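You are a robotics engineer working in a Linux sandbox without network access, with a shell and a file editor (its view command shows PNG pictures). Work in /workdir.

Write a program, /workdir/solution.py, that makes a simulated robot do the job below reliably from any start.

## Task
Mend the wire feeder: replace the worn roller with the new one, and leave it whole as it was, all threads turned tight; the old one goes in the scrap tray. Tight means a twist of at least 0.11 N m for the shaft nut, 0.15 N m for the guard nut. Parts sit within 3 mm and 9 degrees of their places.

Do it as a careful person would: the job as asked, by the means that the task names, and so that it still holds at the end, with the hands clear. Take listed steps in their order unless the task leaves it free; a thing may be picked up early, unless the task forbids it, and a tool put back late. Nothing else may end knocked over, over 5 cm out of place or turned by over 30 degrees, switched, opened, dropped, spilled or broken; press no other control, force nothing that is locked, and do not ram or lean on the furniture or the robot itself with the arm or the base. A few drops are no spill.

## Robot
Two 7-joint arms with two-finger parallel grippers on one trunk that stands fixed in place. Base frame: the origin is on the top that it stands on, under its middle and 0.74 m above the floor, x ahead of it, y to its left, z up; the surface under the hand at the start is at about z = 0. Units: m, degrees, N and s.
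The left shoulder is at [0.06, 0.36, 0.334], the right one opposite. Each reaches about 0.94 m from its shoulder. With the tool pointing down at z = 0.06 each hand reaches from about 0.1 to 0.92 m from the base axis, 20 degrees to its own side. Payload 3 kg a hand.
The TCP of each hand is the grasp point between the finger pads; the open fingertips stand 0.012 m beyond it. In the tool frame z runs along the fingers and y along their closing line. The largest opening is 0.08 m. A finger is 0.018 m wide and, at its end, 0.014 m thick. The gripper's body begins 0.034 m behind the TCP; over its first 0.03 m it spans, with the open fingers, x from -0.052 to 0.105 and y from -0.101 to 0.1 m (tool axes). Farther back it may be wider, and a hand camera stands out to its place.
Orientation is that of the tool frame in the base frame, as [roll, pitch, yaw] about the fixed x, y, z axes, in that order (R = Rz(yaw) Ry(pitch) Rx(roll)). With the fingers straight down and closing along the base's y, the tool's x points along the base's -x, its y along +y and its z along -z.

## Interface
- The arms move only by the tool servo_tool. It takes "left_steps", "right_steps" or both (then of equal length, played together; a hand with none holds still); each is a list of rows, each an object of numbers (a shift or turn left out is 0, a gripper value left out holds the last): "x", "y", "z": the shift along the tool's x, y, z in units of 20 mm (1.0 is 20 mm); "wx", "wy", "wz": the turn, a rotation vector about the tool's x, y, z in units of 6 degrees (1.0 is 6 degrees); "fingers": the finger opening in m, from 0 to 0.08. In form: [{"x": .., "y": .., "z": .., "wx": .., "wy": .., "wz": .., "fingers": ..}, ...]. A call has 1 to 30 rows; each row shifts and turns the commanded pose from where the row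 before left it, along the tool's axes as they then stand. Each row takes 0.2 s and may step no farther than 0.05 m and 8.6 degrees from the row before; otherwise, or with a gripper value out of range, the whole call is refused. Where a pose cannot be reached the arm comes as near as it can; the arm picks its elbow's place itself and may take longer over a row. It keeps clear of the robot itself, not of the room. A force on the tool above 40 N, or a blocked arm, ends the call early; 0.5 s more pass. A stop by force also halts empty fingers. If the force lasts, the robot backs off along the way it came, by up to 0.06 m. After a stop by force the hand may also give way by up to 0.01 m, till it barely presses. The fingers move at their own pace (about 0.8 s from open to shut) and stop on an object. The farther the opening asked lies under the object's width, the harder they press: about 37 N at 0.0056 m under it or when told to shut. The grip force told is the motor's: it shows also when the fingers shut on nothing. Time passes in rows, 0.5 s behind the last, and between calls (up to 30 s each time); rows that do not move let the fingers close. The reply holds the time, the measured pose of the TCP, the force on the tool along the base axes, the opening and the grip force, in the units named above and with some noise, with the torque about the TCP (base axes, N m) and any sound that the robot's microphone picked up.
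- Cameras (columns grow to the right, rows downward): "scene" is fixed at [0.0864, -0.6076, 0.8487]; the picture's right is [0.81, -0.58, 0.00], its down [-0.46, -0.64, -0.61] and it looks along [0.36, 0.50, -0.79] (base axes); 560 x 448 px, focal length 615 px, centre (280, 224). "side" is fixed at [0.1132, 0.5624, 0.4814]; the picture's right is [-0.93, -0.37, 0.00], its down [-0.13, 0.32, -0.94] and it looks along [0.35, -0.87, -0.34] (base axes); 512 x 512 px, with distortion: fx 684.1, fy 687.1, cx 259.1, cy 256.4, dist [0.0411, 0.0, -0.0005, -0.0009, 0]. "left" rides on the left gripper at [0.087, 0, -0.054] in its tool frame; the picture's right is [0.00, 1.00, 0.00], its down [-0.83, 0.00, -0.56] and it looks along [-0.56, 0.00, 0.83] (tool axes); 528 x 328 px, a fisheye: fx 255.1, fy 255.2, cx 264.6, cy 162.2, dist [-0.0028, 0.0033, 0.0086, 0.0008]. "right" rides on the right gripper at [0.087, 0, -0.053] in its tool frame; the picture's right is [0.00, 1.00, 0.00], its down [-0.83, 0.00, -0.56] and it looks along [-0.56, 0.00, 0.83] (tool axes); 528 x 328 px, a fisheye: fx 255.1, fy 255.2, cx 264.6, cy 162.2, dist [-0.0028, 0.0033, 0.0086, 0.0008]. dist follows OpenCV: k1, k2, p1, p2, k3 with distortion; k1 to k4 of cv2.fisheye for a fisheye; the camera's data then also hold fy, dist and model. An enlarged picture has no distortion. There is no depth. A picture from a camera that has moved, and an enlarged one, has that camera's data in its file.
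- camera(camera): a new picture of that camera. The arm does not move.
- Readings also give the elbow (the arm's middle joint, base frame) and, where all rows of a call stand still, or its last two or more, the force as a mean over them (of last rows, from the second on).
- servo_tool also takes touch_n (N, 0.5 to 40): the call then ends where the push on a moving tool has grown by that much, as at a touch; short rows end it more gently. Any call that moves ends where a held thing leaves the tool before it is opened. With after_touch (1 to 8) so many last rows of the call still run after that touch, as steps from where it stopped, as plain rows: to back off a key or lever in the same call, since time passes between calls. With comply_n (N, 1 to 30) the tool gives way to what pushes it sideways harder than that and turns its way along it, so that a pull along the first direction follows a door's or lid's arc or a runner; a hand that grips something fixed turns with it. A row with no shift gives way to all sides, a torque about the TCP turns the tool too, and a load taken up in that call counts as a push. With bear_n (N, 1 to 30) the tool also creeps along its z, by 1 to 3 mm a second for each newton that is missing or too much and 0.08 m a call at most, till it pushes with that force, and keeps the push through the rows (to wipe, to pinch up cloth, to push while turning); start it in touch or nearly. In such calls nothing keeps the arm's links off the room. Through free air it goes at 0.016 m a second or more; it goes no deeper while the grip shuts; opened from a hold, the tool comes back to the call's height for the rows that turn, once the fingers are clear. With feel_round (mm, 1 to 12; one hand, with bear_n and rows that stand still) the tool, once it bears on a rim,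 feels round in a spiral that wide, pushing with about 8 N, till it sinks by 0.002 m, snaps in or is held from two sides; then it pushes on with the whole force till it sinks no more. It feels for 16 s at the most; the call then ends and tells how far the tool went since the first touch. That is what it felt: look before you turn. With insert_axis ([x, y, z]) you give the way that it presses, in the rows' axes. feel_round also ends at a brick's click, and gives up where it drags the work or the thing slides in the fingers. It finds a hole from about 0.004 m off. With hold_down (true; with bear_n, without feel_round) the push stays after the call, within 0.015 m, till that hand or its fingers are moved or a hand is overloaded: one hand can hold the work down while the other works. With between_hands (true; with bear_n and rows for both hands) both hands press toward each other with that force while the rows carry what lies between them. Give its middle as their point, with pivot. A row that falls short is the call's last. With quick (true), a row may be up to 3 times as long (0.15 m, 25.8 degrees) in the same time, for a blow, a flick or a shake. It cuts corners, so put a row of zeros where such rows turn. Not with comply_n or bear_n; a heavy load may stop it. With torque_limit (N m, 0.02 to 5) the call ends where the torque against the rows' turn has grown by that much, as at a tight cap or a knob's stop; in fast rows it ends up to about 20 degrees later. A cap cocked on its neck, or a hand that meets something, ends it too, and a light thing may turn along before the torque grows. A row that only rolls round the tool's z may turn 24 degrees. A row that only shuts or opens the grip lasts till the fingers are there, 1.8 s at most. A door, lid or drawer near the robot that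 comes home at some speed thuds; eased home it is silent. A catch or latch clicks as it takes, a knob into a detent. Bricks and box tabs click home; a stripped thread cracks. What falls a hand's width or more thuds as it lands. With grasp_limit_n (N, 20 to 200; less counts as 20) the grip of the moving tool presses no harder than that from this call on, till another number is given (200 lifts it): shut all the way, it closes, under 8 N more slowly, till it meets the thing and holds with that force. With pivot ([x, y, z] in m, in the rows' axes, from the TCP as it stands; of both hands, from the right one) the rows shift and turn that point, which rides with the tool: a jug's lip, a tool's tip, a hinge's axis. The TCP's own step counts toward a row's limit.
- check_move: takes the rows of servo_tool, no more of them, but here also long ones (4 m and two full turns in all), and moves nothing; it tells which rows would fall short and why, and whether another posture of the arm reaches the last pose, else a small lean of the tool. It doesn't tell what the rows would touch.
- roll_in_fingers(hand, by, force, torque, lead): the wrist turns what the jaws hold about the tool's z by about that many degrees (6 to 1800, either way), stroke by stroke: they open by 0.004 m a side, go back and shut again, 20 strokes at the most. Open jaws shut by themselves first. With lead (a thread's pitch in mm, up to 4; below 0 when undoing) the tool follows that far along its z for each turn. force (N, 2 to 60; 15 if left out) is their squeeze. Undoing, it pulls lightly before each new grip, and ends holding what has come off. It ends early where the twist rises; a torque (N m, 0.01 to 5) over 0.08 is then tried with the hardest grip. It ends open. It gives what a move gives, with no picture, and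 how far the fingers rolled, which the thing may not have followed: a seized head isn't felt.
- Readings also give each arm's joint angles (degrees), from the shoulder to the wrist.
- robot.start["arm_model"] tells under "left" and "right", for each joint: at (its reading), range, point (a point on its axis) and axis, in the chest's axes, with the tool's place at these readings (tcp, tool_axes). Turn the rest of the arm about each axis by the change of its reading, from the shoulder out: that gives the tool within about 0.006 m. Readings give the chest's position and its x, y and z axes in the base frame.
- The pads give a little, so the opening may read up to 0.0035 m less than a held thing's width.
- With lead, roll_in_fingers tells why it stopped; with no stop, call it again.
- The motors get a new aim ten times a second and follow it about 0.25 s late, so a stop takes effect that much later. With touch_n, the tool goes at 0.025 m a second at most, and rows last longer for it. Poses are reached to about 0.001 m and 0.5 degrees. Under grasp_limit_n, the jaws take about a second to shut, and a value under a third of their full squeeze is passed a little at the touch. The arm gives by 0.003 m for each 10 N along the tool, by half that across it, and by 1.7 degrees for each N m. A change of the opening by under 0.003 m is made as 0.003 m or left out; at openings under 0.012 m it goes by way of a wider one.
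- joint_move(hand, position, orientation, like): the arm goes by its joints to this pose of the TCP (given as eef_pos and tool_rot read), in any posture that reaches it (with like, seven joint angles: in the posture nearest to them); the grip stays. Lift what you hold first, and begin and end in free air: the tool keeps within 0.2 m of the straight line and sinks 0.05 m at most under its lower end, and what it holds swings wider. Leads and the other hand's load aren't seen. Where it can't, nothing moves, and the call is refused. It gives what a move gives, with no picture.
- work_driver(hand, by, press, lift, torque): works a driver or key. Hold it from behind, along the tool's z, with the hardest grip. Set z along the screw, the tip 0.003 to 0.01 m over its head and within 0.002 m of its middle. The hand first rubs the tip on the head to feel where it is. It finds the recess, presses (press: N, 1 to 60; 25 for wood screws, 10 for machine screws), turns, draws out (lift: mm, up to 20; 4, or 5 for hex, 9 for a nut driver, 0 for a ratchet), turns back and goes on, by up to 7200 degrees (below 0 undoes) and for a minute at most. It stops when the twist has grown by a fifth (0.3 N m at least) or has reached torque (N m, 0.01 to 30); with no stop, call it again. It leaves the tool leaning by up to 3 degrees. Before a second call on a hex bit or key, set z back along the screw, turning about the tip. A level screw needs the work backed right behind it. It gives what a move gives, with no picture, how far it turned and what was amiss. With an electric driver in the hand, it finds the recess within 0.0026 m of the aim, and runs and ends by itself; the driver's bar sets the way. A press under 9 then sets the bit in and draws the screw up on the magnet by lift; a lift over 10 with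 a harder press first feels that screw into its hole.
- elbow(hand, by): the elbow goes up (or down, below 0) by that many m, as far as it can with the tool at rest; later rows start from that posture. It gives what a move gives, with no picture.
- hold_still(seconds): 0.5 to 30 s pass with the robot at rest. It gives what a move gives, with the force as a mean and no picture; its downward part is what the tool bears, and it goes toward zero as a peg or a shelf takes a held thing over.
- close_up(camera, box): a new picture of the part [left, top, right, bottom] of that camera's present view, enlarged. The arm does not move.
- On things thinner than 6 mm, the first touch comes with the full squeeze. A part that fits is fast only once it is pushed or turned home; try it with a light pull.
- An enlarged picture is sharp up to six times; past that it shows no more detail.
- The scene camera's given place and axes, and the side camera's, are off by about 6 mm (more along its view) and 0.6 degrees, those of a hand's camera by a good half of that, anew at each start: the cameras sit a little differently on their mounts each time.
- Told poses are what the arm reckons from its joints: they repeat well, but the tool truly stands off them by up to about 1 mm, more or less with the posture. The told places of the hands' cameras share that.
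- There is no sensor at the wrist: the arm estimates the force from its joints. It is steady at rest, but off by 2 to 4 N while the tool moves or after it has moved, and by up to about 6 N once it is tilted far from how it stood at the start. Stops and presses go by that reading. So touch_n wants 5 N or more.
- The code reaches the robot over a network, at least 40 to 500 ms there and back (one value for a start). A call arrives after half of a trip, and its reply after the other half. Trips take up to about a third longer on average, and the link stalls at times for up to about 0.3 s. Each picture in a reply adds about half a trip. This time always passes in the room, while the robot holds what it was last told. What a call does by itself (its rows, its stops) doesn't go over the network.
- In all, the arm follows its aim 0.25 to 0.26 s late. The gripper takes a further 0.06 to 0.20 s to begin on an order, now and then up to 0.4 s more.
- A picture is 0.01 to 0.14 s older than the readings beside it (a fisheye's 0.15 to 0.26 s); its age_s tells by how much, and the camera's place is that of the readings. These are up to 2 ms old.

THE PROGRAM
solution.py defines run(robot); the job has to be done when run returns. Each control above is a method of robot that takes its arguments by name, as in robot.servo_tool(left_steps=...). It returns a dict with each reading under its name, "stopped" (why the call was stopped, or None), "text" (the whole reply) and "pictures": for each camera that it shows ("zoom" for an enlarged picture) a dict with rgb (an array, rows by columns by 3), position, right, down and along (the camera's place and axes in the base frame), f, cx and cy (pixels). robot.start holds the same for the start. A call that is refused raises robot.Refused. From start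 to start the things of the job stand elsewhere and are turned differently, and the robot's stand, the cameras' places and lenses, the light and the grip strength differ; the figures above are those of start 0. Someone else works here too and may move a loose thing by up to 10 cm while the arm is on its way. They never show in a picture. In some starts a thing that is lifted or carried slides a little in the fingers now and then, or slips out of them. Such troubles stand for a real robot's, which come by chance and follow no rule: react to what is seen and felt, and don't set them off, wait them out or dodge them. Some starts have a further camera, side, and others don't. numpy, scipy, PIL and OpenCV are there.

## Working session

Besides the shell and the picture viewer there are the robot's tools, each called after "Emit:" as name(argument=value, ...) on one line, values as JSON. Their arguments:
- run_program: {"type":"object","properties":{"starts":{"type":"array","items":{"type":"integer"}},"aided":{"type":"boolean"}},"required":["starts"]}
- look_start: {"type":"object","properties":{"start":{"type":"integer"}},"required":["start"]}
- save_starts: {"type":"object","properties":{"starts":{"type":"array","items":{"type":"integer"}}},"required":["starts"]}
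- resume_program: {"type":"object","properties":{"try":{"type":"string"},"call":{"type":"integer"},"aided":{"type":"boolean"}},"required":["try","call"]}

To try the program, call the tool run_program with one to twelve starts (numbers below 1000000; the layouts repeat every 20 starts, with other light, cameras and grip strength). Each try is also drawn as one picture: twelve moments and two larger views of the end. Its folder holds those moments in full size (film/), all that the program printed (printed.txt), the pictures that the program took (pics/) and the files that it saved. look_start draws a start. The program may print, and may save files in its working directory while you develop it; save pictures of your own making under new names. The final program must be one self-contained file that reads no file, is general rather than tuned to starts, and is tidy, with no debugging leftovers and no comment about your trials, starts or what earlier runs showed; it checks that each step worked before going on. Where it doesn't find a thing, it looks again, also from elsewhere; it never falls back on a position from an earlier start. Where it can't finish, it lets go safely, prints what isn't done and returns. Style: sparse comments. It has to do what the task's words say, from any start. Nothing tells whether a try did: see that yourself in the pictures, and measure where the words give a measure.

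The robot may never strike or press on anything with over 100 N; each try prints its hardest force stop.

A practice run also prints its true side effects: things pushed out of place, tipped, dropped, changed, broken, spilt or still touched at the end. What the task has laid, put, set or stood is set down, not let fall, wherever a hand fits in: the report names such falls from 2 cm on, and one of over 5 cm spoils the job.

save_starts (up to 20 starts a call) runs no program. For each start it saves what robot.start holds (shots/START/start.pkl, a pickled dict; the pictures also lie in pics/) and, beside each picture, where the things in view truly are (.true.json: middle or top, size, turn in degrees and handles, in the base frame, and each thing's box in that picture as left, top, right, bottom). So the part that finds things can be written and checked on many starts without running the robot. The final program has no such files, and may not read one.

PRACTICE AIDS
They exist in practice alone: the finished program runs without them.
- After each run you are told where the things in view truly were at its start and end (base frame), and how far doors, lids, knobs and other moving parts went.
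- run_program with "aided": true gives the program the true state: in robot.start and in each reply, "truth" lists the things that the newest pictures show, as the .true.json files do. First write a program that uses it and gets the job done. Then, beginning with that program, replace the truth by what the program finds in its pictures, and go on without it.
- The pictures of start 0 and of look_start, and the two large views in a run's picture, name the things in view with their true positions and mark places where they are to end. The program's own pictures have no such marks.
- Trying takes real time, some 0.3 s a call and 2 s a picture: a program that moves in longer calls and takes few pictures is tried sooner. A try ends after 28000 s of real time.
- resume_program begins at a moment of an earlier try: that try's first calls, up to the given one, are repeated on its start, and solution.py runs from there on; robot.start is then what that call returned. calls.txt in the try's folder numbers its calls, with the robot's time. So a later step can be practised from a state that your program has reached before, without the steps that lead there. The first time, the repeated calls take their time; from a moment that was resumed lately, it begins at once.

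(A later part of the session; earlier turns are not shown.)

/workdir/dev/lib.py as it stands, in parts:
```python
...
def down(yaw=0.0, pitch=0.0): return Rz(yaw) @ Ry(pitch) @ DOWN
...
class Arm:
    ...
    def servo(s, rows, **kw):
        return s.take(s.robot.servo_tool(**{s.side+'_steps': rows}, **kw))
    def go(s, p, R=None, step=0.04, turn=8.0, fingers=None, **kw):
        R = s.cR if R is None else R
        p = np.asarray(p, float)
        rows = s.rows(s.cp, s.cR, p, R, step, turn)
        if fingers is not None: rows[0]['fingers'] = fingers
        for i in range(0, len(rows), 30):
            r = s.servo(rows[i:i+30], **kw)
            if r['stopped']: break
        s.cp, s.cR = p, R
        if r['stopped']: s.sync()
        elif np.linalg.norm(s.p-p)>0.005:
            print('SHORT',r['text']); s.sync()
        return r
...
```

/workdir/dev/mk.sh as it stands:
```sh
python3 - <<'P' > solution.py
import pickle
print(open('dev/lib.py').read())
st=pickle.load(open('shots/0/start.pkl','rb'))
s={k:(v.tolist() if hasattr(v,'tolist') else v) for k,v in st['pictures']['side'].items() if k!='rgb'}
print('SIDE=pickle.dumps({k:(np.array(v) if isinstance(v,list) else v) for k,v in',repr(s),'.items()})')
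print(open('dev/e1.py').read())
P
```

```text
right_tool_rot: [180.0, 0.0, -179.9]
right_ft_force: [-0.4, 0.6, -0.1]
right_wrist_torque: [0.1, -0.03, -0.13]
right_grip_width: 0.0799
right_grasp_force: 0.2
right_joint angles: [-19.3, -40.5, -23.5, 145.8, -15.7, 72.9, -33.0]
right_elbow: [-0.0899, -0.3421, 0.6229]
left joints allow a turn about the tool's z of: [190.0, -140.0]
chest position: [0.0001, 0.0001, 0.3341]
chest axes: [[1.0, 0.0, 0.0], [0.0, 1.0, 0.0], [0.0, 0.0, 1.0]]
   lies {'name': 'new roller', 'centre': [0.362, -0.391, 0.008], 'size': [0.038, 0.038, 0.016], 'yaw': 125.0, 'tilt': 0, 'foot_top_z': [0.0, 0.016], 'c': array([ 0.362, -0.391,  0.008])}

start 11: the program ran to its end; ended at 61 s after 44 calls; force stops 5, the hardest at 40 N; side effects: none; picture: runs/010_start11/film.png
truly, at the start (base frame, m): new roller middle [0.212, -0.236, 0.008], turned -175.0 degrees; shaft collar middle [0.318, -0.18, 0.069], turned -90.0 degrees; pressure yoke middle [0.345, -0.18, 0.06], turned -90.0 degrees; roller guard middle [0.318, -0.18, 0.106], turned -90.0 degrees; shaft nut middle [0.318, -0.18, 0.082], turned -90.0 degrees; guard nut middle [0.318, -0.228, 0.109], turned -90.0 degrees; worn roller middle [0.318, -0.18, 0.057], turned -90.0 degrees; scrap top [0.278, -0.36, 0.004], turned 91.0 degrees; feeder leaflet middle [0.548, -0.065, 0.133], turned -84.0 degrees; spool nut middle [0.33, -0.05, 0.098], turned -90.0 degrees; scrap tray middle [0.278, -0.36, 0.015], turned 91.0 degrees; wire spool middle [0.33, -0.05, 0.068], turned -90.0 degrees
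truly, at the end (base frame, m): new roller middle [0.319, -0.182, 0.125], turned 22.0 degrees; shaft collar middle [0.318, -0.18, 0.069], turned -90.0 degrees; pressure yoke middle [0.345, -0.18, 0.06], turned -90.0 degrees; roller guard middle [0.318, -0.18, 0.106], turned -90.0 degrees; shaft nut middle [0.318, -0.18, 0.082], turned -90.0 degrees; guard nut middle [0.318, -0.228, 0.109], turned -89.0 degrees; worn roller middle [0.318, -0.18, 0.057], turned -90.0 degrees; scrap top [0.278, -0.36, 0.004], turned 91.0 degrees; spool nut middle [0.33, -0.05, 0.098], turned -87.0 degrees; wire spool middle [0.33, -0.05, 0.068], turned -90.0 degrees; scrap tray middle [0.278, -0.36, 0.015], turned 91.0 degrees; feeder leaflet middle [0.548, -0.065, 0.133], turned -84.0 degrees; stem sleeve middle [0.215, 0.21, 0.028], turned 90.0 degrees; centre disc middle [0.425, 0.22, 0.014], turned 90.0 degrees
he tool passed its limit at 40 N (the readings are from after the stop); the commanded pose is now the measured one']
0 23.9 [-1, 0, 9]/0 [0, -1, 8]/0 [0, 0, 9]/0 [0, 0, 8]/0 [-1, 0, 8]/0 [0, 0, 9]/0
   lies {'name': 'new roller', 'centre': [0.227, -0.056, 0.008], 'size': [0.038, 0.038, 0.016], 'yaw': 101.0, 'tilt': 0, 'foot_top_z': [0.0, 0.016], 'c': array([ 0.227, -0.056,  0.008])}
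  MOVED None stem sleeve [0.215 0.21  0.028] [0.215 0.265 0.028]
  MOVED 31.8 stem sleeve [0.215 0.265 0.028] [0.215 0.21  0.028]
  MOVED 31.8 stem sleeve [0.215 0.21  0.028] [0.215 0.265 0.028]
  MOVED 34.2 stem sleeve [0.215 0.265 0.028] [0.215 0.21  0.028]
  MOVED 34.2 stem sleeve [0.215 0.21  0.028] [0.215 0.265 0.028]
  MOVED 35.5 stem sleeve [0.215 0.265 0.028] [0.215 0.21  0.028]
  MOVED 35.5 stem sleeve [0.215 0.21  0.028] [0.215 0.265 0.028]
  MOVED 36.6 stem sleeve [0.215 0.265 0.028] [0.215 0.21  0.028]
  MOVED 36.6 stem sleeve [0.215 0.21  0.028] [0.215 0.265 0.028]
  MOVED 37.7 stem sleeve [0.215 0.265 0.028] [0.215 0.21  0.028]
  MOVED 37.7 stem sleeve [0.215 0.21  0.028] [0.215 0.265 0.028]
  MOVED 40.8 stem sleeve [0.215 0.265 0.028] [0.215 0.21  0.028]
  STOP 41.9 stopped in row 1 (left hand): the force on the tool passed its limit at 40 N (the readings are from after the stop); the commanded pose is now the measured one 0.0349 38.0 [ 0.319 -0.182  0.125] 1
    ['stops so far: 2, the hardest at 40 N', 'stopped in row 1 (left hand): the force on the tool passed its limit at 40 N (the readings are from after the stop); the commanded pose is now the measured one']
1 41.9 [1, 0, 8]/0 [1, 0, 8]/0 [0, 0, 8]/0 [-2, 0, 8]/1
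   lies {'name': 'new roller', 'centre': [0.319, -0.182, 0.125], 'size': [0.038, 0.038, 0.016], 'yaw': 22.0, 'tilt': 0, 'foot_top_z': [0.117, 0.133], 'c': array([ 0.319, -0.182,  0.125])}
  NEW MOVED (at) [ 0.319 -0.182  0.125] [ 0.319 -0.182  0.125] stopped in row 1 (left hand): the force on the tool changed by as much as was asked; the commanded pose now lies on the row's line, as far along as the tool got
  NEW MOVED (at) [ 0.319 -0.182  0.125] [ 0.319 -0.182  0.125] stopped in row 1 (left hand): the force on the tool changed by as much as was asked; the commanded pose now lies on the row's line, as far along as the tool got
  NEW MOVED (at) [ 0.319 -0.182  0.125] [ 0.319 -0.182  0.125] stopped in row 1 (left hand): the force on the tool changed by as much as was asked; the commanded pose now lies on the row's line, as far along as the tool got

start 13: the program ran to its end; ended at 45 s after 35 calls; force stops 5, the hardest at 40 N; side effects: none; picture: runs/010_start13/film.png
truly, at the start (base frame, m): new roller middle [0.305, -0.339, 0.008], turned -82.0 degrees; shaft collar middle [0.368, -0.13, 0.069], turned -90.0 degrees; pressure yoke middle [0.395, -0.13, 0.06], turned -90.0 degrees; roller guard middle [0.368, -0.13, 0.106], turned -90.0 degrees; shaft nut middle [0.368, -0.13, 0.082], turned -90.0 degrees; guard nut middle [0.368, -0.178, 0.109], turned -90.0 degrees; worn roller middle [0.368, -0.13, 0.057], turned -90.0 degrees; scrap top [0.414, -0.301, 0.004], turned -79.0 degrees; feeder leaflet middle [0.641, -0.115, 0.133], turned -88.0 degrees; spool nut middle [0.38, 0.0, 0.098], turned -90.0 degrees; wire spool middle [0.38, 0.0, 0.068], turned -90.0 degrees; scrap tray middle [0.414, -0.301, 0.015], turned -79.0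 degrees; centre disc middle [0.475, 0.27, 0.014], turned 90.0 degrees
truly, at the end (base frame, m): new roller middle [0.368, -0.129, 0.125], turned -79.0 degrees; shaft collar middle [0.368, -0.13, 0.069], turned -90.0 degrees; pressure yoke middle [0.395, -0.13, 0.06], turned -90.0 degrees; roller guard middle [0.368, -0.13, 0.106], turned -90.0 degrees; shaft nut middle [0.368, -0.13, 0.082], turned -90.0 degrees; guard nut middle [0.368, -0.178, 0.108], turned -91.0 degrees; worn roller middle [0.368, -0.13, 0.057], turned -90.0 degrees; scrap top [0.414, -0.301, 0.004], turned -79.0 degrees; spool nut middle [0.38, 0.0, 0.098], turned -90.0 degrees; wire spool middle [0.38, 0.0, 0.068], turned -90.0 degrees; scrap tray middle [0.414, -0.301, 0.015], turned -79.0 degrees; feeder leaflet middle [0.641, -0.115, 0.133], turned -88.0 degrees; stem sleeve middle [0.265, 0.26, 0.028], turned 90.0 degrees
  STOP 20.4 stopped in row 1 (left hand): the force on the tool passed its limit at 40 N (the readings are from after the stop); the commanded pose is now the measured one 0.037 35.9 [ 0.369 -0.129  0.125] 0
    ['stops so far: 1, the hardest at 40 N', 'stopped in row 1 (left hand): the force on the tool passed its limit at 40 N (the readings are from after the stop); the commanded pose is now the measured one']
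0 20.4 [0, 0, 9]/0 [0, 0, 9]/0 [0, 0, 9]/0 [1, 1, 8]/0
   lies {'name': 'new roller', 'centre': [0.368, -0.129, 0.125], 'size': [0.038, 0.038, 0.016], 'yaw': -79.0, 'tilt': 0, 'foot_top_z': [0.117, 0.133], 'c': array([ 0.368, -0.129,  0.125])}
  NEW MOVED (at) [ 0.368 -0.129  0.125] [ 0.368 -0.129  0.125] stopped in row 1 (left hand): the force on the tool changed by as much as was asked; the commanded pose now lies on the row's line, as far along as the tool got
  NEW MOVED (at) [ 0.368 -0.129  0.125] [ 0.368 -0.129  0.125] stopped in row 1 (left hand): the force on the tool changed by as much as was asked; the commanded pose now lies on the row's line, as far along as the tool got
  NEW MOVED (at) [ 0.368 -0.129  0.125] [ 0.368 -0.129  0.125] stopped in row 1 (left hand): the force on the tool changed by as much as was asked; the commanded pose now lies on the row's line, as far along as the tool got
  NEW MOVED (at) [ 0.368 -0.129  0.125] [ 0.368 -0.129  0.125] stopped in row 1 (left hand): the force on the tool changed by as much as was asked; the commanded pose now lies on the row's line, as far along as the tool got

start 14: the program ran to its end; ended at 46 s after 35 calls; force stops 5, the hardest at 40 N; side effects: none; picture: runs/010_start14/film.png
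truly, at the start (base frame, m): new roller middle [0.27, -0.193, 0.008], turned 76.0 degrees; shaft collar middle [0.368, -0.13, 0.069], turned -90.0 degrees; pressure yoke middle [0.395, -0.13, 0.06], turned -90.0 degrees; roller guard middle [0.368, -0.13, 0.106], turned -90.0 degrees; shaft nut middle [0.368, -0.13, 0.082], turned -90.0 degrees; guard nut middle [0.368, -0.178, 0.109], turned -90.0 degrees; worn roller middle [0.368, -0.13, 0.057], turned -90.0 degrees; scrap top [0.33, -0.322, 0.004], turned -35.0 degrees; spool nut middle [0.38, 0.0, 0.098], turned -90.0 degrees; wire spool middle [0.38, 0.0, 0.068], turned -90.0 degrees; feeder leaflet middle [0.598, -0.128, 0.133], turned -96.0 degrees; centre disc middle [0.475, 0.27, 0.014], turned 90.0 degrees; stem sleeve middle [0.265, 0.26, 0.028], turned 90.0 degrees; stem parts board middle [0.375, 0.315, 0.011], turned -90.0 degrees
truly, at the end (base frame, m): new roller middle [0.368, -0.129, 0.125], turned -22.0 degrees; shaft collar middle [0.368, -0.13, 0.069], turned -90.0 degrees; pressure yoke middle [0.395, -0.13, 0.06], turned -90.0 degrees; roller guard middle [0.368, -0.13, 0.106], turned -90.0 degrees; shaft nut middle [0.368, -0.13, 0.082], turned -90.0 degrees; guard nut middle [0.368, -0.178, 0.108], turned -91.0 degrees; worn roller middle [0.368, -0.13, 0.057], turned -90.0 degrees; scrap top [0.33, -0.322, 0.004], turned -35.0 degrees; spool nut middle [0.38, 0.0, 0.098], turned -90.0 degrees; wire spool middle [0.38, 0.0, 0.068], turned -90.0 degrees; feeder leaflet middle [0.598, -0.128, 0.133], turned -96.0 degrees; scrap tray middle [0.33, -0.322, 0.015], turned -35.0 degrees; stem sleeve middle [0.265, 0.26, 0.028], turned 90.0 degrees; centre disc middle [0.475, 0.27, 0.014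], turned 90.0 degrees
  STOP 21.1 stopped in row 1 (left hand): the force on the tool passed its limit at 40 N (the readings are from after the stop); the commanded pose is now the measured one 0.0349 36.1 [ 0.368 -0.129  0.125] 1
    ['stops so far: 1, the hardest at 40 N', 'stopped in row 1 (left hand): the force on the tool passed its limit at 40 N (the readings are from after the stop); the commanded pose is now the measured one']
0 21.1 [0, 0, 10]/0 [0, 0, 10]/0 [1, 0, 11]/2 [1, 1, 10]/1
   lies {'name': 'new roller', 'centre': [0.368, -0.129, 0.125], 'size': [0.038, 0.038, 0.016], 'yaw': -22.0, 'tilt': 0, 'foot_top_z': [0.117, 0.133], 'c': array([ 0.368, -0.129,  0.125])}
  NEW MOVED (at) [ 0.368 -0.129  0.125] [ 0.368 -0.129  0.125] stopped in row 1 (left hand): the force on the tool changed by as much as was asked; the commanded pose now lies on the row's line, as far along as the tool got
  NEW MOVED (at) [ 0.368 -0.129  0.125] [ 0.368 -0.129  0.125] stopped in row 1 (left hand): the force on the tool changed by as much as was asked; the commanded pose now lies on the row's line, as far along as the tool got
  NEW MOVED (at) [ 0.368 -0.129  0.125] [ 0.368 -0.129  0.125] stopped in row 1 (left hand): the force on the tool changed by as much as was asked; the commanded pose now lies on the row's line, as far along as the tool got
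  NEW MOVED (at) [ 0.368 -0.129  0.125] [ 0.368 -0.129  0.125] stopped in row 1 (left hand): the force on the tool changed by as much as was asked; the commanded pose now lies on the row's line, as far along as the tool got
```

```bash
cd /workdir; sed -i "s/print('SHORT',r\['text'\]); s.sync()/print('SHORT'); s.sync()/" dev/lib.py; cat > dev/e1.py <<'E'
def run(robot):
    f=open('log.txt','w')
    def P(*a): print(*a,file=f,flush=True)
    R = Arm(robot,'right'); L = Arm(robot,'left')
    T={}
    def upd(r):
        for t in r.get('truth') or []:
            c=np.array(t.get('centre',t.get('top')))
            o=T.get(t['name'])
            if o is not None and t['name'] in('scrap tray','feeder leaflet') and np.linalg.norm(c-o['c'])>0.003: P('  MOVED',r.get('time'),t['name'],o['c'],c)
            t['c']=c; T[t['name']]=t
    upd(robot.start)
    R.go([0.30,-0.62,0.38]); upd(R.r)
    S=T['worn roller']['c']
    n0=T['new roller']['c']
    L.go([S[0],S[1],0.3],down(-90)); upd(L.r)
    robot.camera(camera='left')
    if np.linalg.norm(n0-T['new roller']['c'])>0.003: P('  NEW MOVED early',n0,T['new roller']['c'])
    spots=[np.array([0.19,-0.06,0]),np.array([0.18,0.02,0])]
    for k in range(7):
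        c=T['new roller']['c']; yaw=-90
        if abs(c[0]-S[0]-0.012)<0.17 and c[1]>S[1]-0.12: yaw=0
        if abs(c[0]-S[0]-0.012)<0.12 and c[1]<S[1]-0.12 and c[1]>S[1]-0.19: yaw=-179
        if np.hypot(c[0]-0.06,c[1]-0.36)>0.79: P('far'); break
        ok=True
        for z in (0.17,0.10,0.06,0.017):
            L.go([c[0],c[1],z],down(yaw),fingers=0.06,**(dict(step=0.01,touch_n=8) if z<0.05 else {})); upd(L.r)
            c1=T['new roller']['c']
            if np.linalg.norm(c1-c)>0.003 or L.r['stopped']: P('  NEW MOVED',z,c,c1,L.r['stopped']); L.go([c[0],c[1],0.17]); ok=False; break
        if not ok: continue
        if T['new roller']['tilt']>10: P('tilted',T['new roller']); break
        L.servo([{'fingers':0.0}],grasp_limit_n=40); upd(L.r)
        out=[]
        sp=spots[k%2]
        lost=False
        for p,y in [([c[0],c[1],0.08],yaw),([c[0],c[1],0.16],yaw),([S[0],S[1],0.16],-90),([S[0],S[1],0.145],-90),([sp[0],sp[1],0.16],-90),([sp[0],sp[1],0.03],-90)]:
            L.go(p,down(y)); upd(L.r); t=T['new roller']
            rel=L.R.T@(t['c']-L.p)*1000
            out.append('%s/%d'%(rel.round(0).astype(int).tolist(),t['tilt']))
            if L.r['stopped'] or L.w<0.03:
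                P('  STOP',L.r['time'],L.r['stopped'],L.w,L.g,L.p,t['c'],t['tilt'],[l for l in L.r['text'].split('\n') if not l.startswith(('left','right_','chest','time'))]); lost=True; break
        P(k,L.r['time'],' '.join(out))
        if not lost: L.go([sp[0],sp[1],0.012],step=0.001,touch_n=5)
        L.servo([{'fingers':0.06}]); L.go([L.cp[0],L.cp[1],0.25]); upd(robot.camera(camera='left'))
        if lost: P('   lies',T['new roller']['c'],T['new roller']['tilt'])
E
bash dev/mk.sh
```

```text
(no output)
```

Emit:
run_program(starts=[1,3,5,8,10,11,13,14,15,17,30,50], aided=true)

```text
start 1: the program ran to its end; ended at 129 s after 81 calls; force stops 3, the hardest at 40 N; side effects: none; picture: runs/011_start1/film.png
truly, at the start (base frame, m): new roller middle [0.208, -0.195, 0.008], turned -112.0 degrees; shaft collar middle [0.318, -0.23, 0.069], turned -90.0 degrees; pressure yoke middle [0.345, -0.23, 0.06], turned -90.0 degrees; roller guard middle [0.318, -0.23, 0.106], turned -90.0 degrees; shaft nut middle [0.318, -0.23, 0.082], turned -90.0 degrees; guard nut middle [0.318, -0.278, 0.109], turned -90.0 degrees; worn roller middle [0.318, -0.23, 0.057], turned -90.0 degrees; scrap top [0.273, -0.419, 0.004], turned -93.0 degrees; feeder leaflet middle [0.58, -0.18, 0.133], turned -94.0 degrees; spool nut middle [0.33, -0.1, 0.098], turned -90.0 degrees; wire spool middle [0.33, -0.1, 0.068], turned -90.0 degrees; scrap tray middle [0.273, -0.419, 0.015], turned -93.0 degrees; centre disc middle [0.425, 0.17, 0.014], turned 90.0 degrees; petal holder middle [0.425, 0.255, 0.019], turned -90.0 degrees
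truly, at the end (base frame, m): new roller middle [0.19, -0.062, 0.008], turned -112.0 degrees; shaft collar middle [0.318, -0.23, 0.069], turned -90.0 degrees; pressure yoke middle [0.345, -0.23, 0.06], turned -90.0 degrees; roller guard middle [0.318, -0.23, 0.106], turned -90.0 degrees; shaft nut middle [0.318, -0.23, 0.082], turned -90.0 degrees; guard nut middle [0.318, -0.278, 0.109], turned -90.0 degrees; worn roller middle [0.318, -0.23, 0.057], turned -90.0 degrees; scrap top [0.273, -0.419, 0.004], turned -93.0 degrees; spool nut middle [0.33, -0.1, 0.098], turned -90.0 degrees; wire spool middle [0.331, -0.1, 0.068], turned -91.0 degrees; stem sleeve middle [0.215, 0.16, 0.028], turned 90.0 degrees; spoon leaf middle [0.275, 0.232, 0.034], turned -90.0 degrees; stem parts board middle [0.325, 0.215, 0.011], turned -90.0 degrees; centre disc middle [0.425, 0.17, 0.014], turned 90.0 degrees; spoon leaf middle [0.345, 0.232, 0.034], turned -90.0 degrees; scrap tray middle [0.273, -0.419, 0.015], turned -93.0 degrees

start 3: the program ran to its end; ended at 42 s after 31 calls; force stops 7, the hardest at 40 N; side effects: none; picture: runs/011_start3/film.png
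truly, at the start (base frame, m): new roller middle [0.383, -0.279, 0.008], turned -130.0 degrees; shaft collar middle [0.368, -0.13, 0.069], turned -90.0 degrees; pressure yoke middle [0.395, -0.13, 0.06], turned -90.0 degrees; roller guard middle [0.368, -0.13, 0.106], turned -90.0 degrees; shaft nut middle [0.368, -0.13, 0.082], turned -90.0 degrees; guard nut middle [0.368, -0.178, 0.109], turned -90.0 degrees; worn roller middle [0.368, -0.13, 0.057], turned -90.0 degrees; scrap top [0.235, -0.213, 0.004], turned 22.0 degrees; feeder leaflet middle [0.628, -0.114, 0.133], turned -91.0 degrees; spool nut middle [0.38, 0.0, 0.098], turned -90.0 degrees; wire spool middle [0.38, 0.0, 0.068], turned -90.0 degrees
truly, at the end (base frame, m): new roller middle [0.383, -0.279, 0.008], turned -130.0 degrees; shaft collar middle [0.368, -0.13, 0.069], turned -90.0 degrees; pressure yoke middle [0.395, -0.13, 0.06], turned -90.0 degrees; roller guard middle [0.368, -0.13, 0.106], turned -90.0 degrees; shaft nut middle [0.368, -0.13, 0.082], turned -90.0 degrees; guard nut middle [0.368, -0.178, 0.109], turned -90.0 degrees; worn roller middle [0.368, -0.13, 0.057], turned -90.0 degrees; scrap top [0.235, -0.213, 0.004], turned 22.0 degrees; scrap tray middle [0.235, -0.213, 0.015], turned 22.0 degrees; spool nut middle [0.38, 0.0, 0.098], turned -90.0 degrees; wire spool middle [0.38, 0.0, 0.068], turned -90.0 degrees; feeder leaflet middle [0.628, -0.114, 0.133], turned -91.0 degrees

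start 5: the program ran to its end; ended at 140 s after 96 calls; force stops 0; side effects: none; picture: runs/011_start5/film.png
truly, at the start (base frame, m): new roller middle [0.2, -0.186, 0.008], turned -96.0 degrees; shaft collar middle [0.368, -0.13, 0.069], turned -90.0 degrees; pressure yoke middle [0.395, -0.13, 0.06], turned -90.0 degrees; roller guard middle [0.368, -0.13, 0.106], turned -90.0 degrees; shaft nut middle [0.368, -0.13, 0.082], turned -90.0 degrees; guard nut middle [0.368, -0.178, 0.109], turned -90.0 degrees; worn roller middle [0.368, -0.13, 0.057], turned -90.0 degrees; scrap top [0.406, -0.324, 0.004], turned 86.0 degrees; feeder leaflet middle [0.617, -0.069, 0.133], turned -91.0 degrees; spool nut middle [0.38, 0.0, 0.098], turned -90.0 degrees; wire spool middle [0.38, 0.0, 0.068], turned -90.0 degrees; scrap tray middle [0.406, -0.324, 0.015], turned 86.0 degrees; centre disc middle [0.475, 0.27, 0.014], turned 90.0 degrees; petal holder middle [0.475, 0.355, 0.019], turned -90.0 degrees; stem parts board middle [0.375, 0.315, 0.011], turned -90.0 degrees; spoon leaf middle [0.395, 0.332, 0.034], turned -90.0 degrees
truly, at the end (base frame, m): new roller middle [0.191, -0.059, 0.008], turned -112.0 degrees; shaft collar middle [0.368, -0.13, 0.069], turned -90.0 degrees; pressure yoke middle [0.395, -0.13, 0.06], turned -90.0 degrees; roller guard middle [0.368, -0.13, 0.106], turned -90.0 degrees; shaft nut middle [0.368, -0.13, 0.082], turned -90.0 degrees; guard nut middle [0.368, -0.178, 0.109], turned -90.0 degrees; worn roller middle [0.368, -0.13, 0.057], turned -90.0 degrees; scrap top [0.406, -0.324, 0.004], turned 86.0 degrees; spool nut middle [0.38, 0.0, 0.098], turned -90.0 degrees; wire spool middle [0.38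, 0.0, 0.068], turned -90.0 degrees; stem sleeve middle [0.265, 0.26, 0.028], turned 90.0 degrees; scrap tray middle [0.406, -0.324, 0.015], turned 86.0 degrees; stem sleeve middle [0.265, 0.315, 0.028], turned 90.0 degrees

start 8: the program ran to its end; ended at 133 s after 84 calls; force stops 0; side effects: none; picture: runs/011_start8/film.png
truly, at the start (base frame, m): new roller middle [0.257, -0.166, 0.008], turned 91.0 degrees; shaft collar middle [0.368, -0.13, 0.069], turned -90.0 degrees; pressure yoke middle [0.395, -0.13, 0.06], turned -90.0 degrees; roller guard middle [0.368, -0.13, 0.106], turned -90.0 degrees; shaft nut middle [0.368, -0.13, 0.082], turned -90.0 degrees; guard nut middle [0.368, -0.178, 0.109], turned -90.0 degrees; worn roller middle [0.368, -0.13, 0.057], turned -90.0 degrees; scrap top [0.43, -0.339, 0.004], turned -88.0 degrees; feeder leaflet middle [0.623, -0.002, 0.133], turned -91.0 degrees; spool nut middle [0.38, 0.0, 0.098], turned -90.0 degrees; wire spool middle [0.38, 0.0, 0.068], turned -90.0 degrees; centre disc middle [0.475, 0.27, 0.014], turned 90.0 degrees; scrap tray middle [0.43, -0.339, 0.015], turned -88.0 degrees
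truly, at the end (base frame, m): new roller middle [0.189, -0.059, 0.008], turned -100.0 degrees; shaft collar middle [0.368, -0.13, 0.069], turned -90.0 degrees; pressure yoke middle [0.395, -0.13, 0.06], turned -90.0 degrees; roller guard middle [0.368, -0.13, 0.106], turned -90.0 degrees; shaft nut middle [0.368, -0.13, 0.082], turned -90.0 degrees; guard nut middle [0.368, -0.178, 0.109], turned -90.0 degrees; worn roller middle [0.368, -0.13, 0.057], turned -90.0 degrees; scrap top [0.43, -0.339, 0.004], turned -88.0 degrees; spool nut middle [0.38, 0.0, 0.098], turned -90.0 degrees; wire spool middle [0.38, 0.0, 0.068], turned -90.0 degrees; stem sleeve middle [0.265, 0.26, 0.028], turned 90.0 degrees; scrap tray middle [0.43, -0.339, 0.015], turned -88.0 degrees

start 10: the program ran to its end; ended at 176 s after 108 calls; force stops 0; side effects: none; picture: runs/011_start10/film.png
truly, at the start (base frame, m): new roller middle [0.38, -0.301, 0.008], turned 132.0 degrees; shaft collar middle [0.368, -0.13, 0.069], turned -90.0 degrees; pressure yoke middle [0.395, -0.13, 0.06], turned -90.0 degrees; roller guard middle [0.368, -0.13, 0.106], turned -90.0 degrees; shaft nut middle [0.368, -0.13, 0.082], turned -90.0 degrees; guard nut middle [0.368, -0.178, 0.109], turned -90.0 degrees; worn roller middle [0.368, -0.13, 0.057], turned -90.0 degrees; scrap top [0.258, -0.31, 0.004], turned -4.0 degrees; feeder leaflet middle [0.585, -0.07, 0.133], turned -78.0 degrees; spool nut middle [0.38, 0.0, 0.098], turned -90.0 degrees; wire spool middle [0.38, 0.0, 0.068], turned -90.0 degrees; scrap tray middle [0.258, -0.31, 0.015], turned -4.0 degrees
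truly, at the end (base frame, m): new roller middle [0.189, -0.06, 0.008], turned -140.0 degrees; shaft collar middle [0.368, -0.13, 0.069], turned -90.0 degrees; pressure yoke middle [0.395, -0.13, 0.06], turned -90.0 degrees; roller guard middle [0.368, -0.13, 0.106], turned -90.0 degrees; shaft nut middle [0.368, -0.13, 0.082], turned -90.0 degrees; guard nut middle [0.368, -0.178, 0.109], turned -90.0 degrees; worn roller middle [0.368, -0.13, 0.057], turned -90.0 degrees; scrap top [0.258, -0.31, 0.004], turned -4.0 degrees; spool nut middle [0.38, 0.0, 0.098], turned -90.0 degrees; wire spool middle [0.38, 0.0, 0.068], turned -90.0 degrees; scrap tray middle [0.258, -0.31, 0.015], turned -4.0 degrees; stem sleeve middle [0.265, 0.26, 0.028], turned 90.0 degrees; feeder leaflet middle [0.585, -0.07, 0.133], turned -78.0 degrees; stem sleeve middle [0.265, 0.315, 0.028], turned 90.0 degrees

start 11: the program ran to its end; ended at 180 s after 104 calls; force stops 5, the hardest at 48 N; side effects: none; picture: runs/011_start11/film.png
truly, at the start (base frame, m): new roller middle [0.212, -0.236, 0.008], turned -175.0 degrees; shaft collar middle [0.318, -0.18, 0.069], turned -90.0 degrees; pressure yoke middle [0.345, -0.18, 0.06], turned -90.0 degrees; roller guard middle [0.318, -0.18, 0.106], turned -90.0 degrees; shaft nut middle [0.318, -0.18, 0.082], turned -90.0 degrees; guard nut middle [0.318, -0.228, 0.109], turned -90.0 degrees; worn roller middle [0.318, -0.18, 0.057], turned -90.0 degrees; scrap top [0.278, -0.36, 0.004], turned 91.0 degrees; feeder leaflet middle [0.548, -0.065, 0.133], turned -84.0 degrees; spool nut middle [0.33, -0.05, 0.098], turned -90.0 degrees; scrap tray middle [0.278, -0.36, 0.015], turned 91.0 degrees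; wire spool middle [0.33, -0.05, 0.068], turned -90.0 degrees
truly, at the end (base frame, m): new roller middle [0.187, -0.06, 0.008], turned -79.0 degrees; shaft collar middle [0.318, -0.18, 0.069], turned -90.0 degrees; pressure yoke middle [0.345, -0.18, 0.06], turned -90.0 degrees; roller guard middle [0.318, -0.18, 0.106], turned -90.0 degrees; shaft nut middle [0.318, -0.18, 0.082], turned -90.0 degrees; guard nut middle [0.318, -0.228, 0.109], turned -90.0 degrees; worn roller middle [0.318, -0.18, 0.057], turned -90.0 degrees; scrap top [0.278, -0.36, 0.004], turned 91.0 degrees; spool nut middle [0.33, -0.05, 0.098], turned -90.0 degrees; wire spool middle [0.331, -0.05, 0.068], turned -85.0 degrees; stem sleeve middle [0.215, 0.21, 0.028], turned 90.0 degrees; feeder leaflet middle [0.548, -0.065, 0.133], turned -84.0 degrees; scrap tray middle [0.278, -0.36, 0.015], turned 91.0 degrees; stem parts board middle [0.325, 0.265, 0.011], turned -90.0 degrees; centre disc middle [0.425, 0.22, 0.014], turned 90.0 degrees
SHORT

start 13: the program ran to its end; ended at 196 s after 108 calls; force stops 0; side effects: none; picture: runs/011_start13/film.png
truly, at the start (base frame, m): new roller middle [0.305, -0.339, 0.008], turned -82.0 degrees; shaft collar middle [0.368, -0.13, 0.069], turned -90.0 degrees; pressure yoke middle [0.395, -0.13, 0.06], turned -90.0 degrees; roller guard middle [0.368, -0.13, 0.106], turned -90.0 degrees; shaft nut middle [0.368, -0.13, 0.082], turned -90.0 degrees; guard nut middle [0.368, -0.178, 0.109], turned -90.0 degrees; worn roller middle [0.368, -0.13, 0.057], turned -90.0 degrees; scrap top [0.414, -0.301, 0.004], turned -79.0 degrees; feeder leaflet middle [0.641, -0.115, 0.133], turned -88.0 degrees;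 spool nut middle [0.38, 0.0, 0.098], turned -90.0 degrees; wire spool middle [0.38, 0.0, 0.068], turned -90.0 degrees; scrap tray middle [0.414, -0.301, 0.015], turned -79.0 degrees; centre disc middle [0.475, 0.27, 0.014], turned 90.0 degrees
truly, at the end (base frame, m): new roller middle [0.191, -0.06, 0.008], turned -79.0 degrees; shaft collar middle [0.368, -0.13, 0.069], turned -90.0 degrees; pressure yoke middle [0.395, -0.13, 0.06], turned -90.0 degrees; roller guard middle [0.368, -0.13, 0.106], turned -90.0 degrees; shaft nut middle [0.368, -0.13, 0.082], turned -90.0 degrees; guard nut middle [0.368, -0.178, 0.109], turned -90.0 degrees; worn roller middle [0.368, -0.13, 0.057], turned -90.0 degrees; scrap top [0.414, -0.301, 0.004], turned -79.0 degrees; spool nut middle [0.38, 0.0, 0.098], turned -90.0 degrees; wire spool middle [0.38, 0.0, 0.068], turned -90.0 degrees; stem sleeve middle [0.265, 0.26, 0.028], turned 90.0 degrees; scrap tray middle [0.414, -0.301, 0.015], turned -79.0 degrees; stem sleeve middle [0.265, 0.315, 0.028], turned 90.0 degrees

start 14: the program ran to its end; ended at 122 s after 73 calls; force stops 0; side effects: none; picture: runs/011_start14/film.png
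truly, at the start (base frame, m): new roller middle [0.27, -0.193, 0.008], turned 76.0 degrees; shaft collar middle [0.368, -0.13, 0.069], turned -90.0 degrees; pressure yoke middle [0.395, -0.13, 0.06], turned -90.0 degrees; roller guard middle [0.368, -0.13, 0.106], turned -90.0 degrees; shaft nut middle [0.368, -0.13, 0.082], turned -90.0 degrees; guard nut middle [0.368, -0.178, 0.109], turned -90.0 degrees; worn roller middle [0.368, -0.13, 0.057], turned -90.0 degrees; scrap top [0.33, -0.322, 0.004], turned -35.0 degrees; spool nut middle [0.38, 0.0, 0.098], turned -90.0 degrees; wire spool middle [0.38, 0.0, 0.068], turned -90.0 degrees; feeder leaflet middle [0.598, -0.128, 0.133], turned -96.0 degrees; centre disc middle [0.475, 0.27, 0.014], turned 90.0 degrees; stem sleeve middle [0.265, 0.26, 0.028], turned 90.0 degrees; stem parts board middle [0.375, 0.315, 0.011], turned -90.0 degrees
truly, at the end (base frame, m): new roller middle [0.191, -0.06, 0.008], turned 158.0 degrees; shaft collar middle [0.368, -0.13, 0.069], turned -90.0 degrees; pressure yoke middle [0.395, -0.13, 0.06], turned -90.0 degrees; roller guard middle [0.368, -0.13, 0.106], turned -90.0 degrees; shaft nut middle [0.368, -0.13, 0.082], turned -90.0 degrees; guard nut middle [0.368, -0.178, 0.109], turned -90.0 degrees; worn roller middle [0.368, -0.13, 0.057], turned -90.0 degrees; scrap top [0.33, -0.322, 0.004], turned -35.0 degrees; spool nut middle [0.38, 0.0, 0.098], turned -90.0 degrees; wire spool middle [0.38, 0.0, 0.068], turned -90.0 degrees; scrap tray middle [0.33, -0.322, 0.015], turned -35.0 degrees; feeder leaflet middle [0.598, -0.128, 0.133], turned -96.0 degrees

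start 15: the program ran to its end; ended at 51 s after 54 calls; force stops 0; side effects: none; picture: runs/011_start15/film.png
truly, at the start (base frame, m): new roller middle [0.202, -0.248, 0.008], turned 86.0 degrees; shaft collar middle [0.368, -0.13, 0.069], turned -90.0 degrees; pressure yoke middle [0.395, -0.13, 0.06], turned -90.0 degrees; roller guard middle [0.368, -0.13, 0.106], turned -90.0 degrees; shaft nut middle [0.368, -0.13, 0.082], turned -90.0 degrees; guard nut middle [0.368, -0.178, 0.109], turned -90.0 degrees; worn roller middle [0.368, -0.13, 0.057], turned -90.0 degrees; scrap top [0.317, -0.278, 0.004], turned -123.0 degrees; feeder leaflet middle [0.605, -0.031, 0.133], turned -87.0 degrees; spool nut middle [0.38, 0.0, 0.098], turned -90.0 degrees; wire spool middle [0.38, 0.0, 0.068], turned -90.0 degrees; scrap tray middle [0.317, -0.278, 0.015], turned -123.0 degrees; centre disc middle [0.475, 0.27, 0.014], turned 90.0 degrees
truly, at the end (base frame, m): new roller middle [0.146, -0.22, 0.008], turned 87.0 degrees; shaft collar middle [0.368, -0.13, 0.069], turned -90.0 degrees; pressure yoke middle [0.395, -0.13, 0.06], turned -90.0 degrees; roller guard middle [0.368, -0.13, 0.106], turned -90.0 degrees; shaft nut middle [0.368, -0.13, 0.082], turned -90.0 degrees; guard nut middle [0.368, -0.178, 0.109], turned -90.0 degrees; worn roller middle [0.368, -0.13, 0.057], turned -90.0 degrees; scrap top [0.317, -0.278, 0.004], turned -123.0 degrees; scrap tray middle [0.317, -0.278, 0.015], turned -123.0 degrees; spool nut middle [0.38, 0.0, 0.098], turned -90.0 degrees; wire spool middle [0.38, 0.0, 0.068], turned -90.0 degrees
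SHORT
SHORT
SHORT
SHORT
SHORT
SHORT
SHORT
SHORT
SHORT
SHORT
SHORT
SHORT
SHORT
SHORT
SHORT
SHORT
SHORT
SHORT
SHORT
SHORT
SHORT
SHORT
SHORT
SHORT
SHORT
SHORT
SHORT
SHORT
SHORT
SHORT
SHORT
SHORT
SHORT

start 17: the program ran to its end; ended at 170 s after 103 calls; force stops 0; side effects: none; picture: runs/011_start17/film.png
truly, at the start (base frame, m): new roller middle [0.254, -0.222, 0.008], turned -135.0 degrees; shaft collar middle [0.368, -0.13, 0.069], turned -90.0 degrees; pressure yoke middle [0.395, -0.13, 0.06], turned -90.0 degrees; roller guard middle [0.368, -0.13, 0.106], turned -90.0 degrees; shaft nut middle [0.368, -0.13, 0.082], turned -90.0 degrees; guard nut middle [0.368, -0.178, 0.109], turned -90.0 degrees; worn roller middle [0.368, -0.13, 0.057], turned -90.0 degrees; scrap top [0.43, -0.307, 0.004], turned -87.0 degrees; feeder leaflet middle [0.617, -0.05, 0.133], turned -92.0 degrees; scrap tray middle [0.43, -0.307, 0.015], turned -87.0 degrees; spool nut middle [0.38, 0.0, 0.098], turned -90.0 degrees; wire spool middle [0.38, 0.0, 0.068], turned -90.0 degrees
truly, at the end (base frame, m): new roller middle [0.18, 0.019, 0.008], turned 166.0 degrees; shaft collar middle [0.368, -0.13, 0.069], turned -90.0 degrees; pressure yoke middle [0.395, -0.13, 0.06], turned -90.0 degrees; roller guard middle [0.368, -0.13, 0.106], turned -90.0 degrees; shaft nut middle [0.368, -0.13, 0.082], turned -90.0 degrees; guard nut middle [0.368, -0.178, 0.109], turned -90.0 degrees; worn roller middle [0.368, -0.13, 0.057], turned -90.0 degrees; scrap top [0.43, -0.307, 0.004], turned -87.0 degrees; spool nut middle [0.38, 0.0, 0.098], turned -90.0 degrees; wire spool middle [0.38, 0.0, 0.068], turned -90.0 degrees; stem sleeve middle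 [0.265, 0.26, 0.028], turned 90.0 degrees; stem sleeve middle [0.265, 0.315, 0.028], turned 90.0 degrees; stem sleeve middle [0.265, 0.37, 0.028], turned 90.0 degrees; spoon leaf middle [0.325, 0.332, 0.034], turned -90.0 degrees; stem parts board middle [0.375, 0.315, 0.011], turned -90.0 degrees

start 30: the program ran to its end; ended at 181 s after 108 calls; force stops 0; side effects: none; picture: runs/011_start30/film.png
truly, at the start (base frame, m): new roller middle [0.38, -0.301, 0.008], turned 132.0 degrees; shaft collar middle [0.368, -0.13, 0.069], turned -90.0 degrees; pressure yoke middle [0.395, -0.13, 0.06], turned -90.0 degrees; roller guard middle [0.368, -0.13, 0.106], turned -90.0 degrees; shaft nut middle [0.368, -0.13, 0.082], turned -90.0 degrees; guard nut middle [0.368, -0.178, 0.109], turned -90.0 degrees; worn roller middle [0.368, -0.13, 0.057], turned -90.0 degrees; scrap top [0.258, -0.31, 0.004], turned -4.0 degrees; feeder leaflet middle [0.585, -0.07, 0.133], turned -78.0 degrees; spool nut middle [0.38, 0.0, 0.098], turned -90.0 degrees; wire spool middle [0.38, 0.0, 0.068], turned -90.0 degrees
truly, at the end (base frame, m): new roller middle [0.191, -0.06, 0.008], turned -143.0 degrees; shaft collar middle [0.368, -0.13, 0.069], turned -90.0 degrees; pressure yoke middle [0.395, -0.13, 0.06], turned -90.0 degrees; roller guard middle [0.368, -0.13, 0.106], turned -90.0 degrees; shaft nut middle [0.368, -0.13, 0.082], turned -90.0 degrees; guard nut middle [0.368, -0.178, 0.109], turned -90.0 degrees; worn roller middle [0.368, -0.13, 0.057], turned -90.0 degrees; scrap top [0.258, -0.31, 0.004], turned -4.0 degrees; spool nut middle [0.38, 0.0, 0.098], turned -90.0 degrees; wire spool middle [0.38, 0.0, 0.068], turned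 -90.0 degrees; scrap tray middle [0.258, -0.31, 0.015], turned -4.0 degrees; stem sleeve middle [0.265, 0.26, 0.028], turned 90.0 degrees; feeder leaflet middle [0.585, -0.07, 0.133], turned -78.0 degrees; stem sleeve middle [0.265, 0.315, 0.028], turned 90.0 degrees

start 50: the program ran to its end; ended at 173 s after 108 calls; force stops 0; side effects: none; picture: runs/011_start50/film.png
truly, at the start (base frame, m): new roller middle [0.38, -0.301, 0.008], turned 132.0 degrees; shaft collar middle [0.368, -0.13, 0.069], turned -90.0 degrees; pressure yoke middle [0.395, -0.13, 0.06], turned -90.0 degrees; roller guard middle [0.368, -0.13, 0.106], turned -90.0 degrees; shaft nut middle [0.368, -0.13, 0.082], turned -90.0 degrees; guard nut middle [0.368, -0.178, 0.109], turned -90.0 degrees; worn roller middle [0.368, -0.13, 0.057], turned -90.0 degrees; scrap top [0.258, -0.31, 0.004], turned -4.0 degrees; spool nut middle [0.38, 0.0, 0.098], turned -90.0 degrees; feeder leaflet middle [0.585, -0.07, 0.133], turned -78.0 degrees; wire spool middle [0.38, 0.0, 0.068], turned -90.0 degrees; scrap tray middle [0.258, -0.31, 0.015], turned -4.0 degrees
truly, at the end (base frame, m): new roller middle [0.19, -0.06, 0.008], turned -148.0 degrees; shaft collar middle [0.368, -0.13, 0.069], turned -90.0 degrees; pressure yoke middle [0.395, -0.13, 0.06], turned -90.0 degrees; roller guard middle [0.368, -0.13, 0.106], turned -90.0 degrees; shaft nut middle [0.368, -0.13, 0.082], turned -90.0 degrees; guard nut middle [0.368, -0.178, 0.109], turned -90.0 degrees; worn roller middle [0.368, -0.13, 0.057], turned -90.0 degrees; scrap top [0.258, -0.31, 0.004], turned -4.0 degrees; spool nut middle [0.38, 0.0, 0.098], turned -90.0 degrees; wire spool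 middle [0.38, 0.0, 0.068], turned -90.0 degrees; scrap tray middle [0.258, -0.31, 0.015], turned -4.0 degrees; stem sleeve middle [0.265, 0.26, 0.028], turned 90.0 degrees; feeder leaflet middle [0.585, -0.07, 0.133], turned -78.0 degrees; stem sleeve middle [0.265, 0.315, 0.028], turned 90.0 degrees
```

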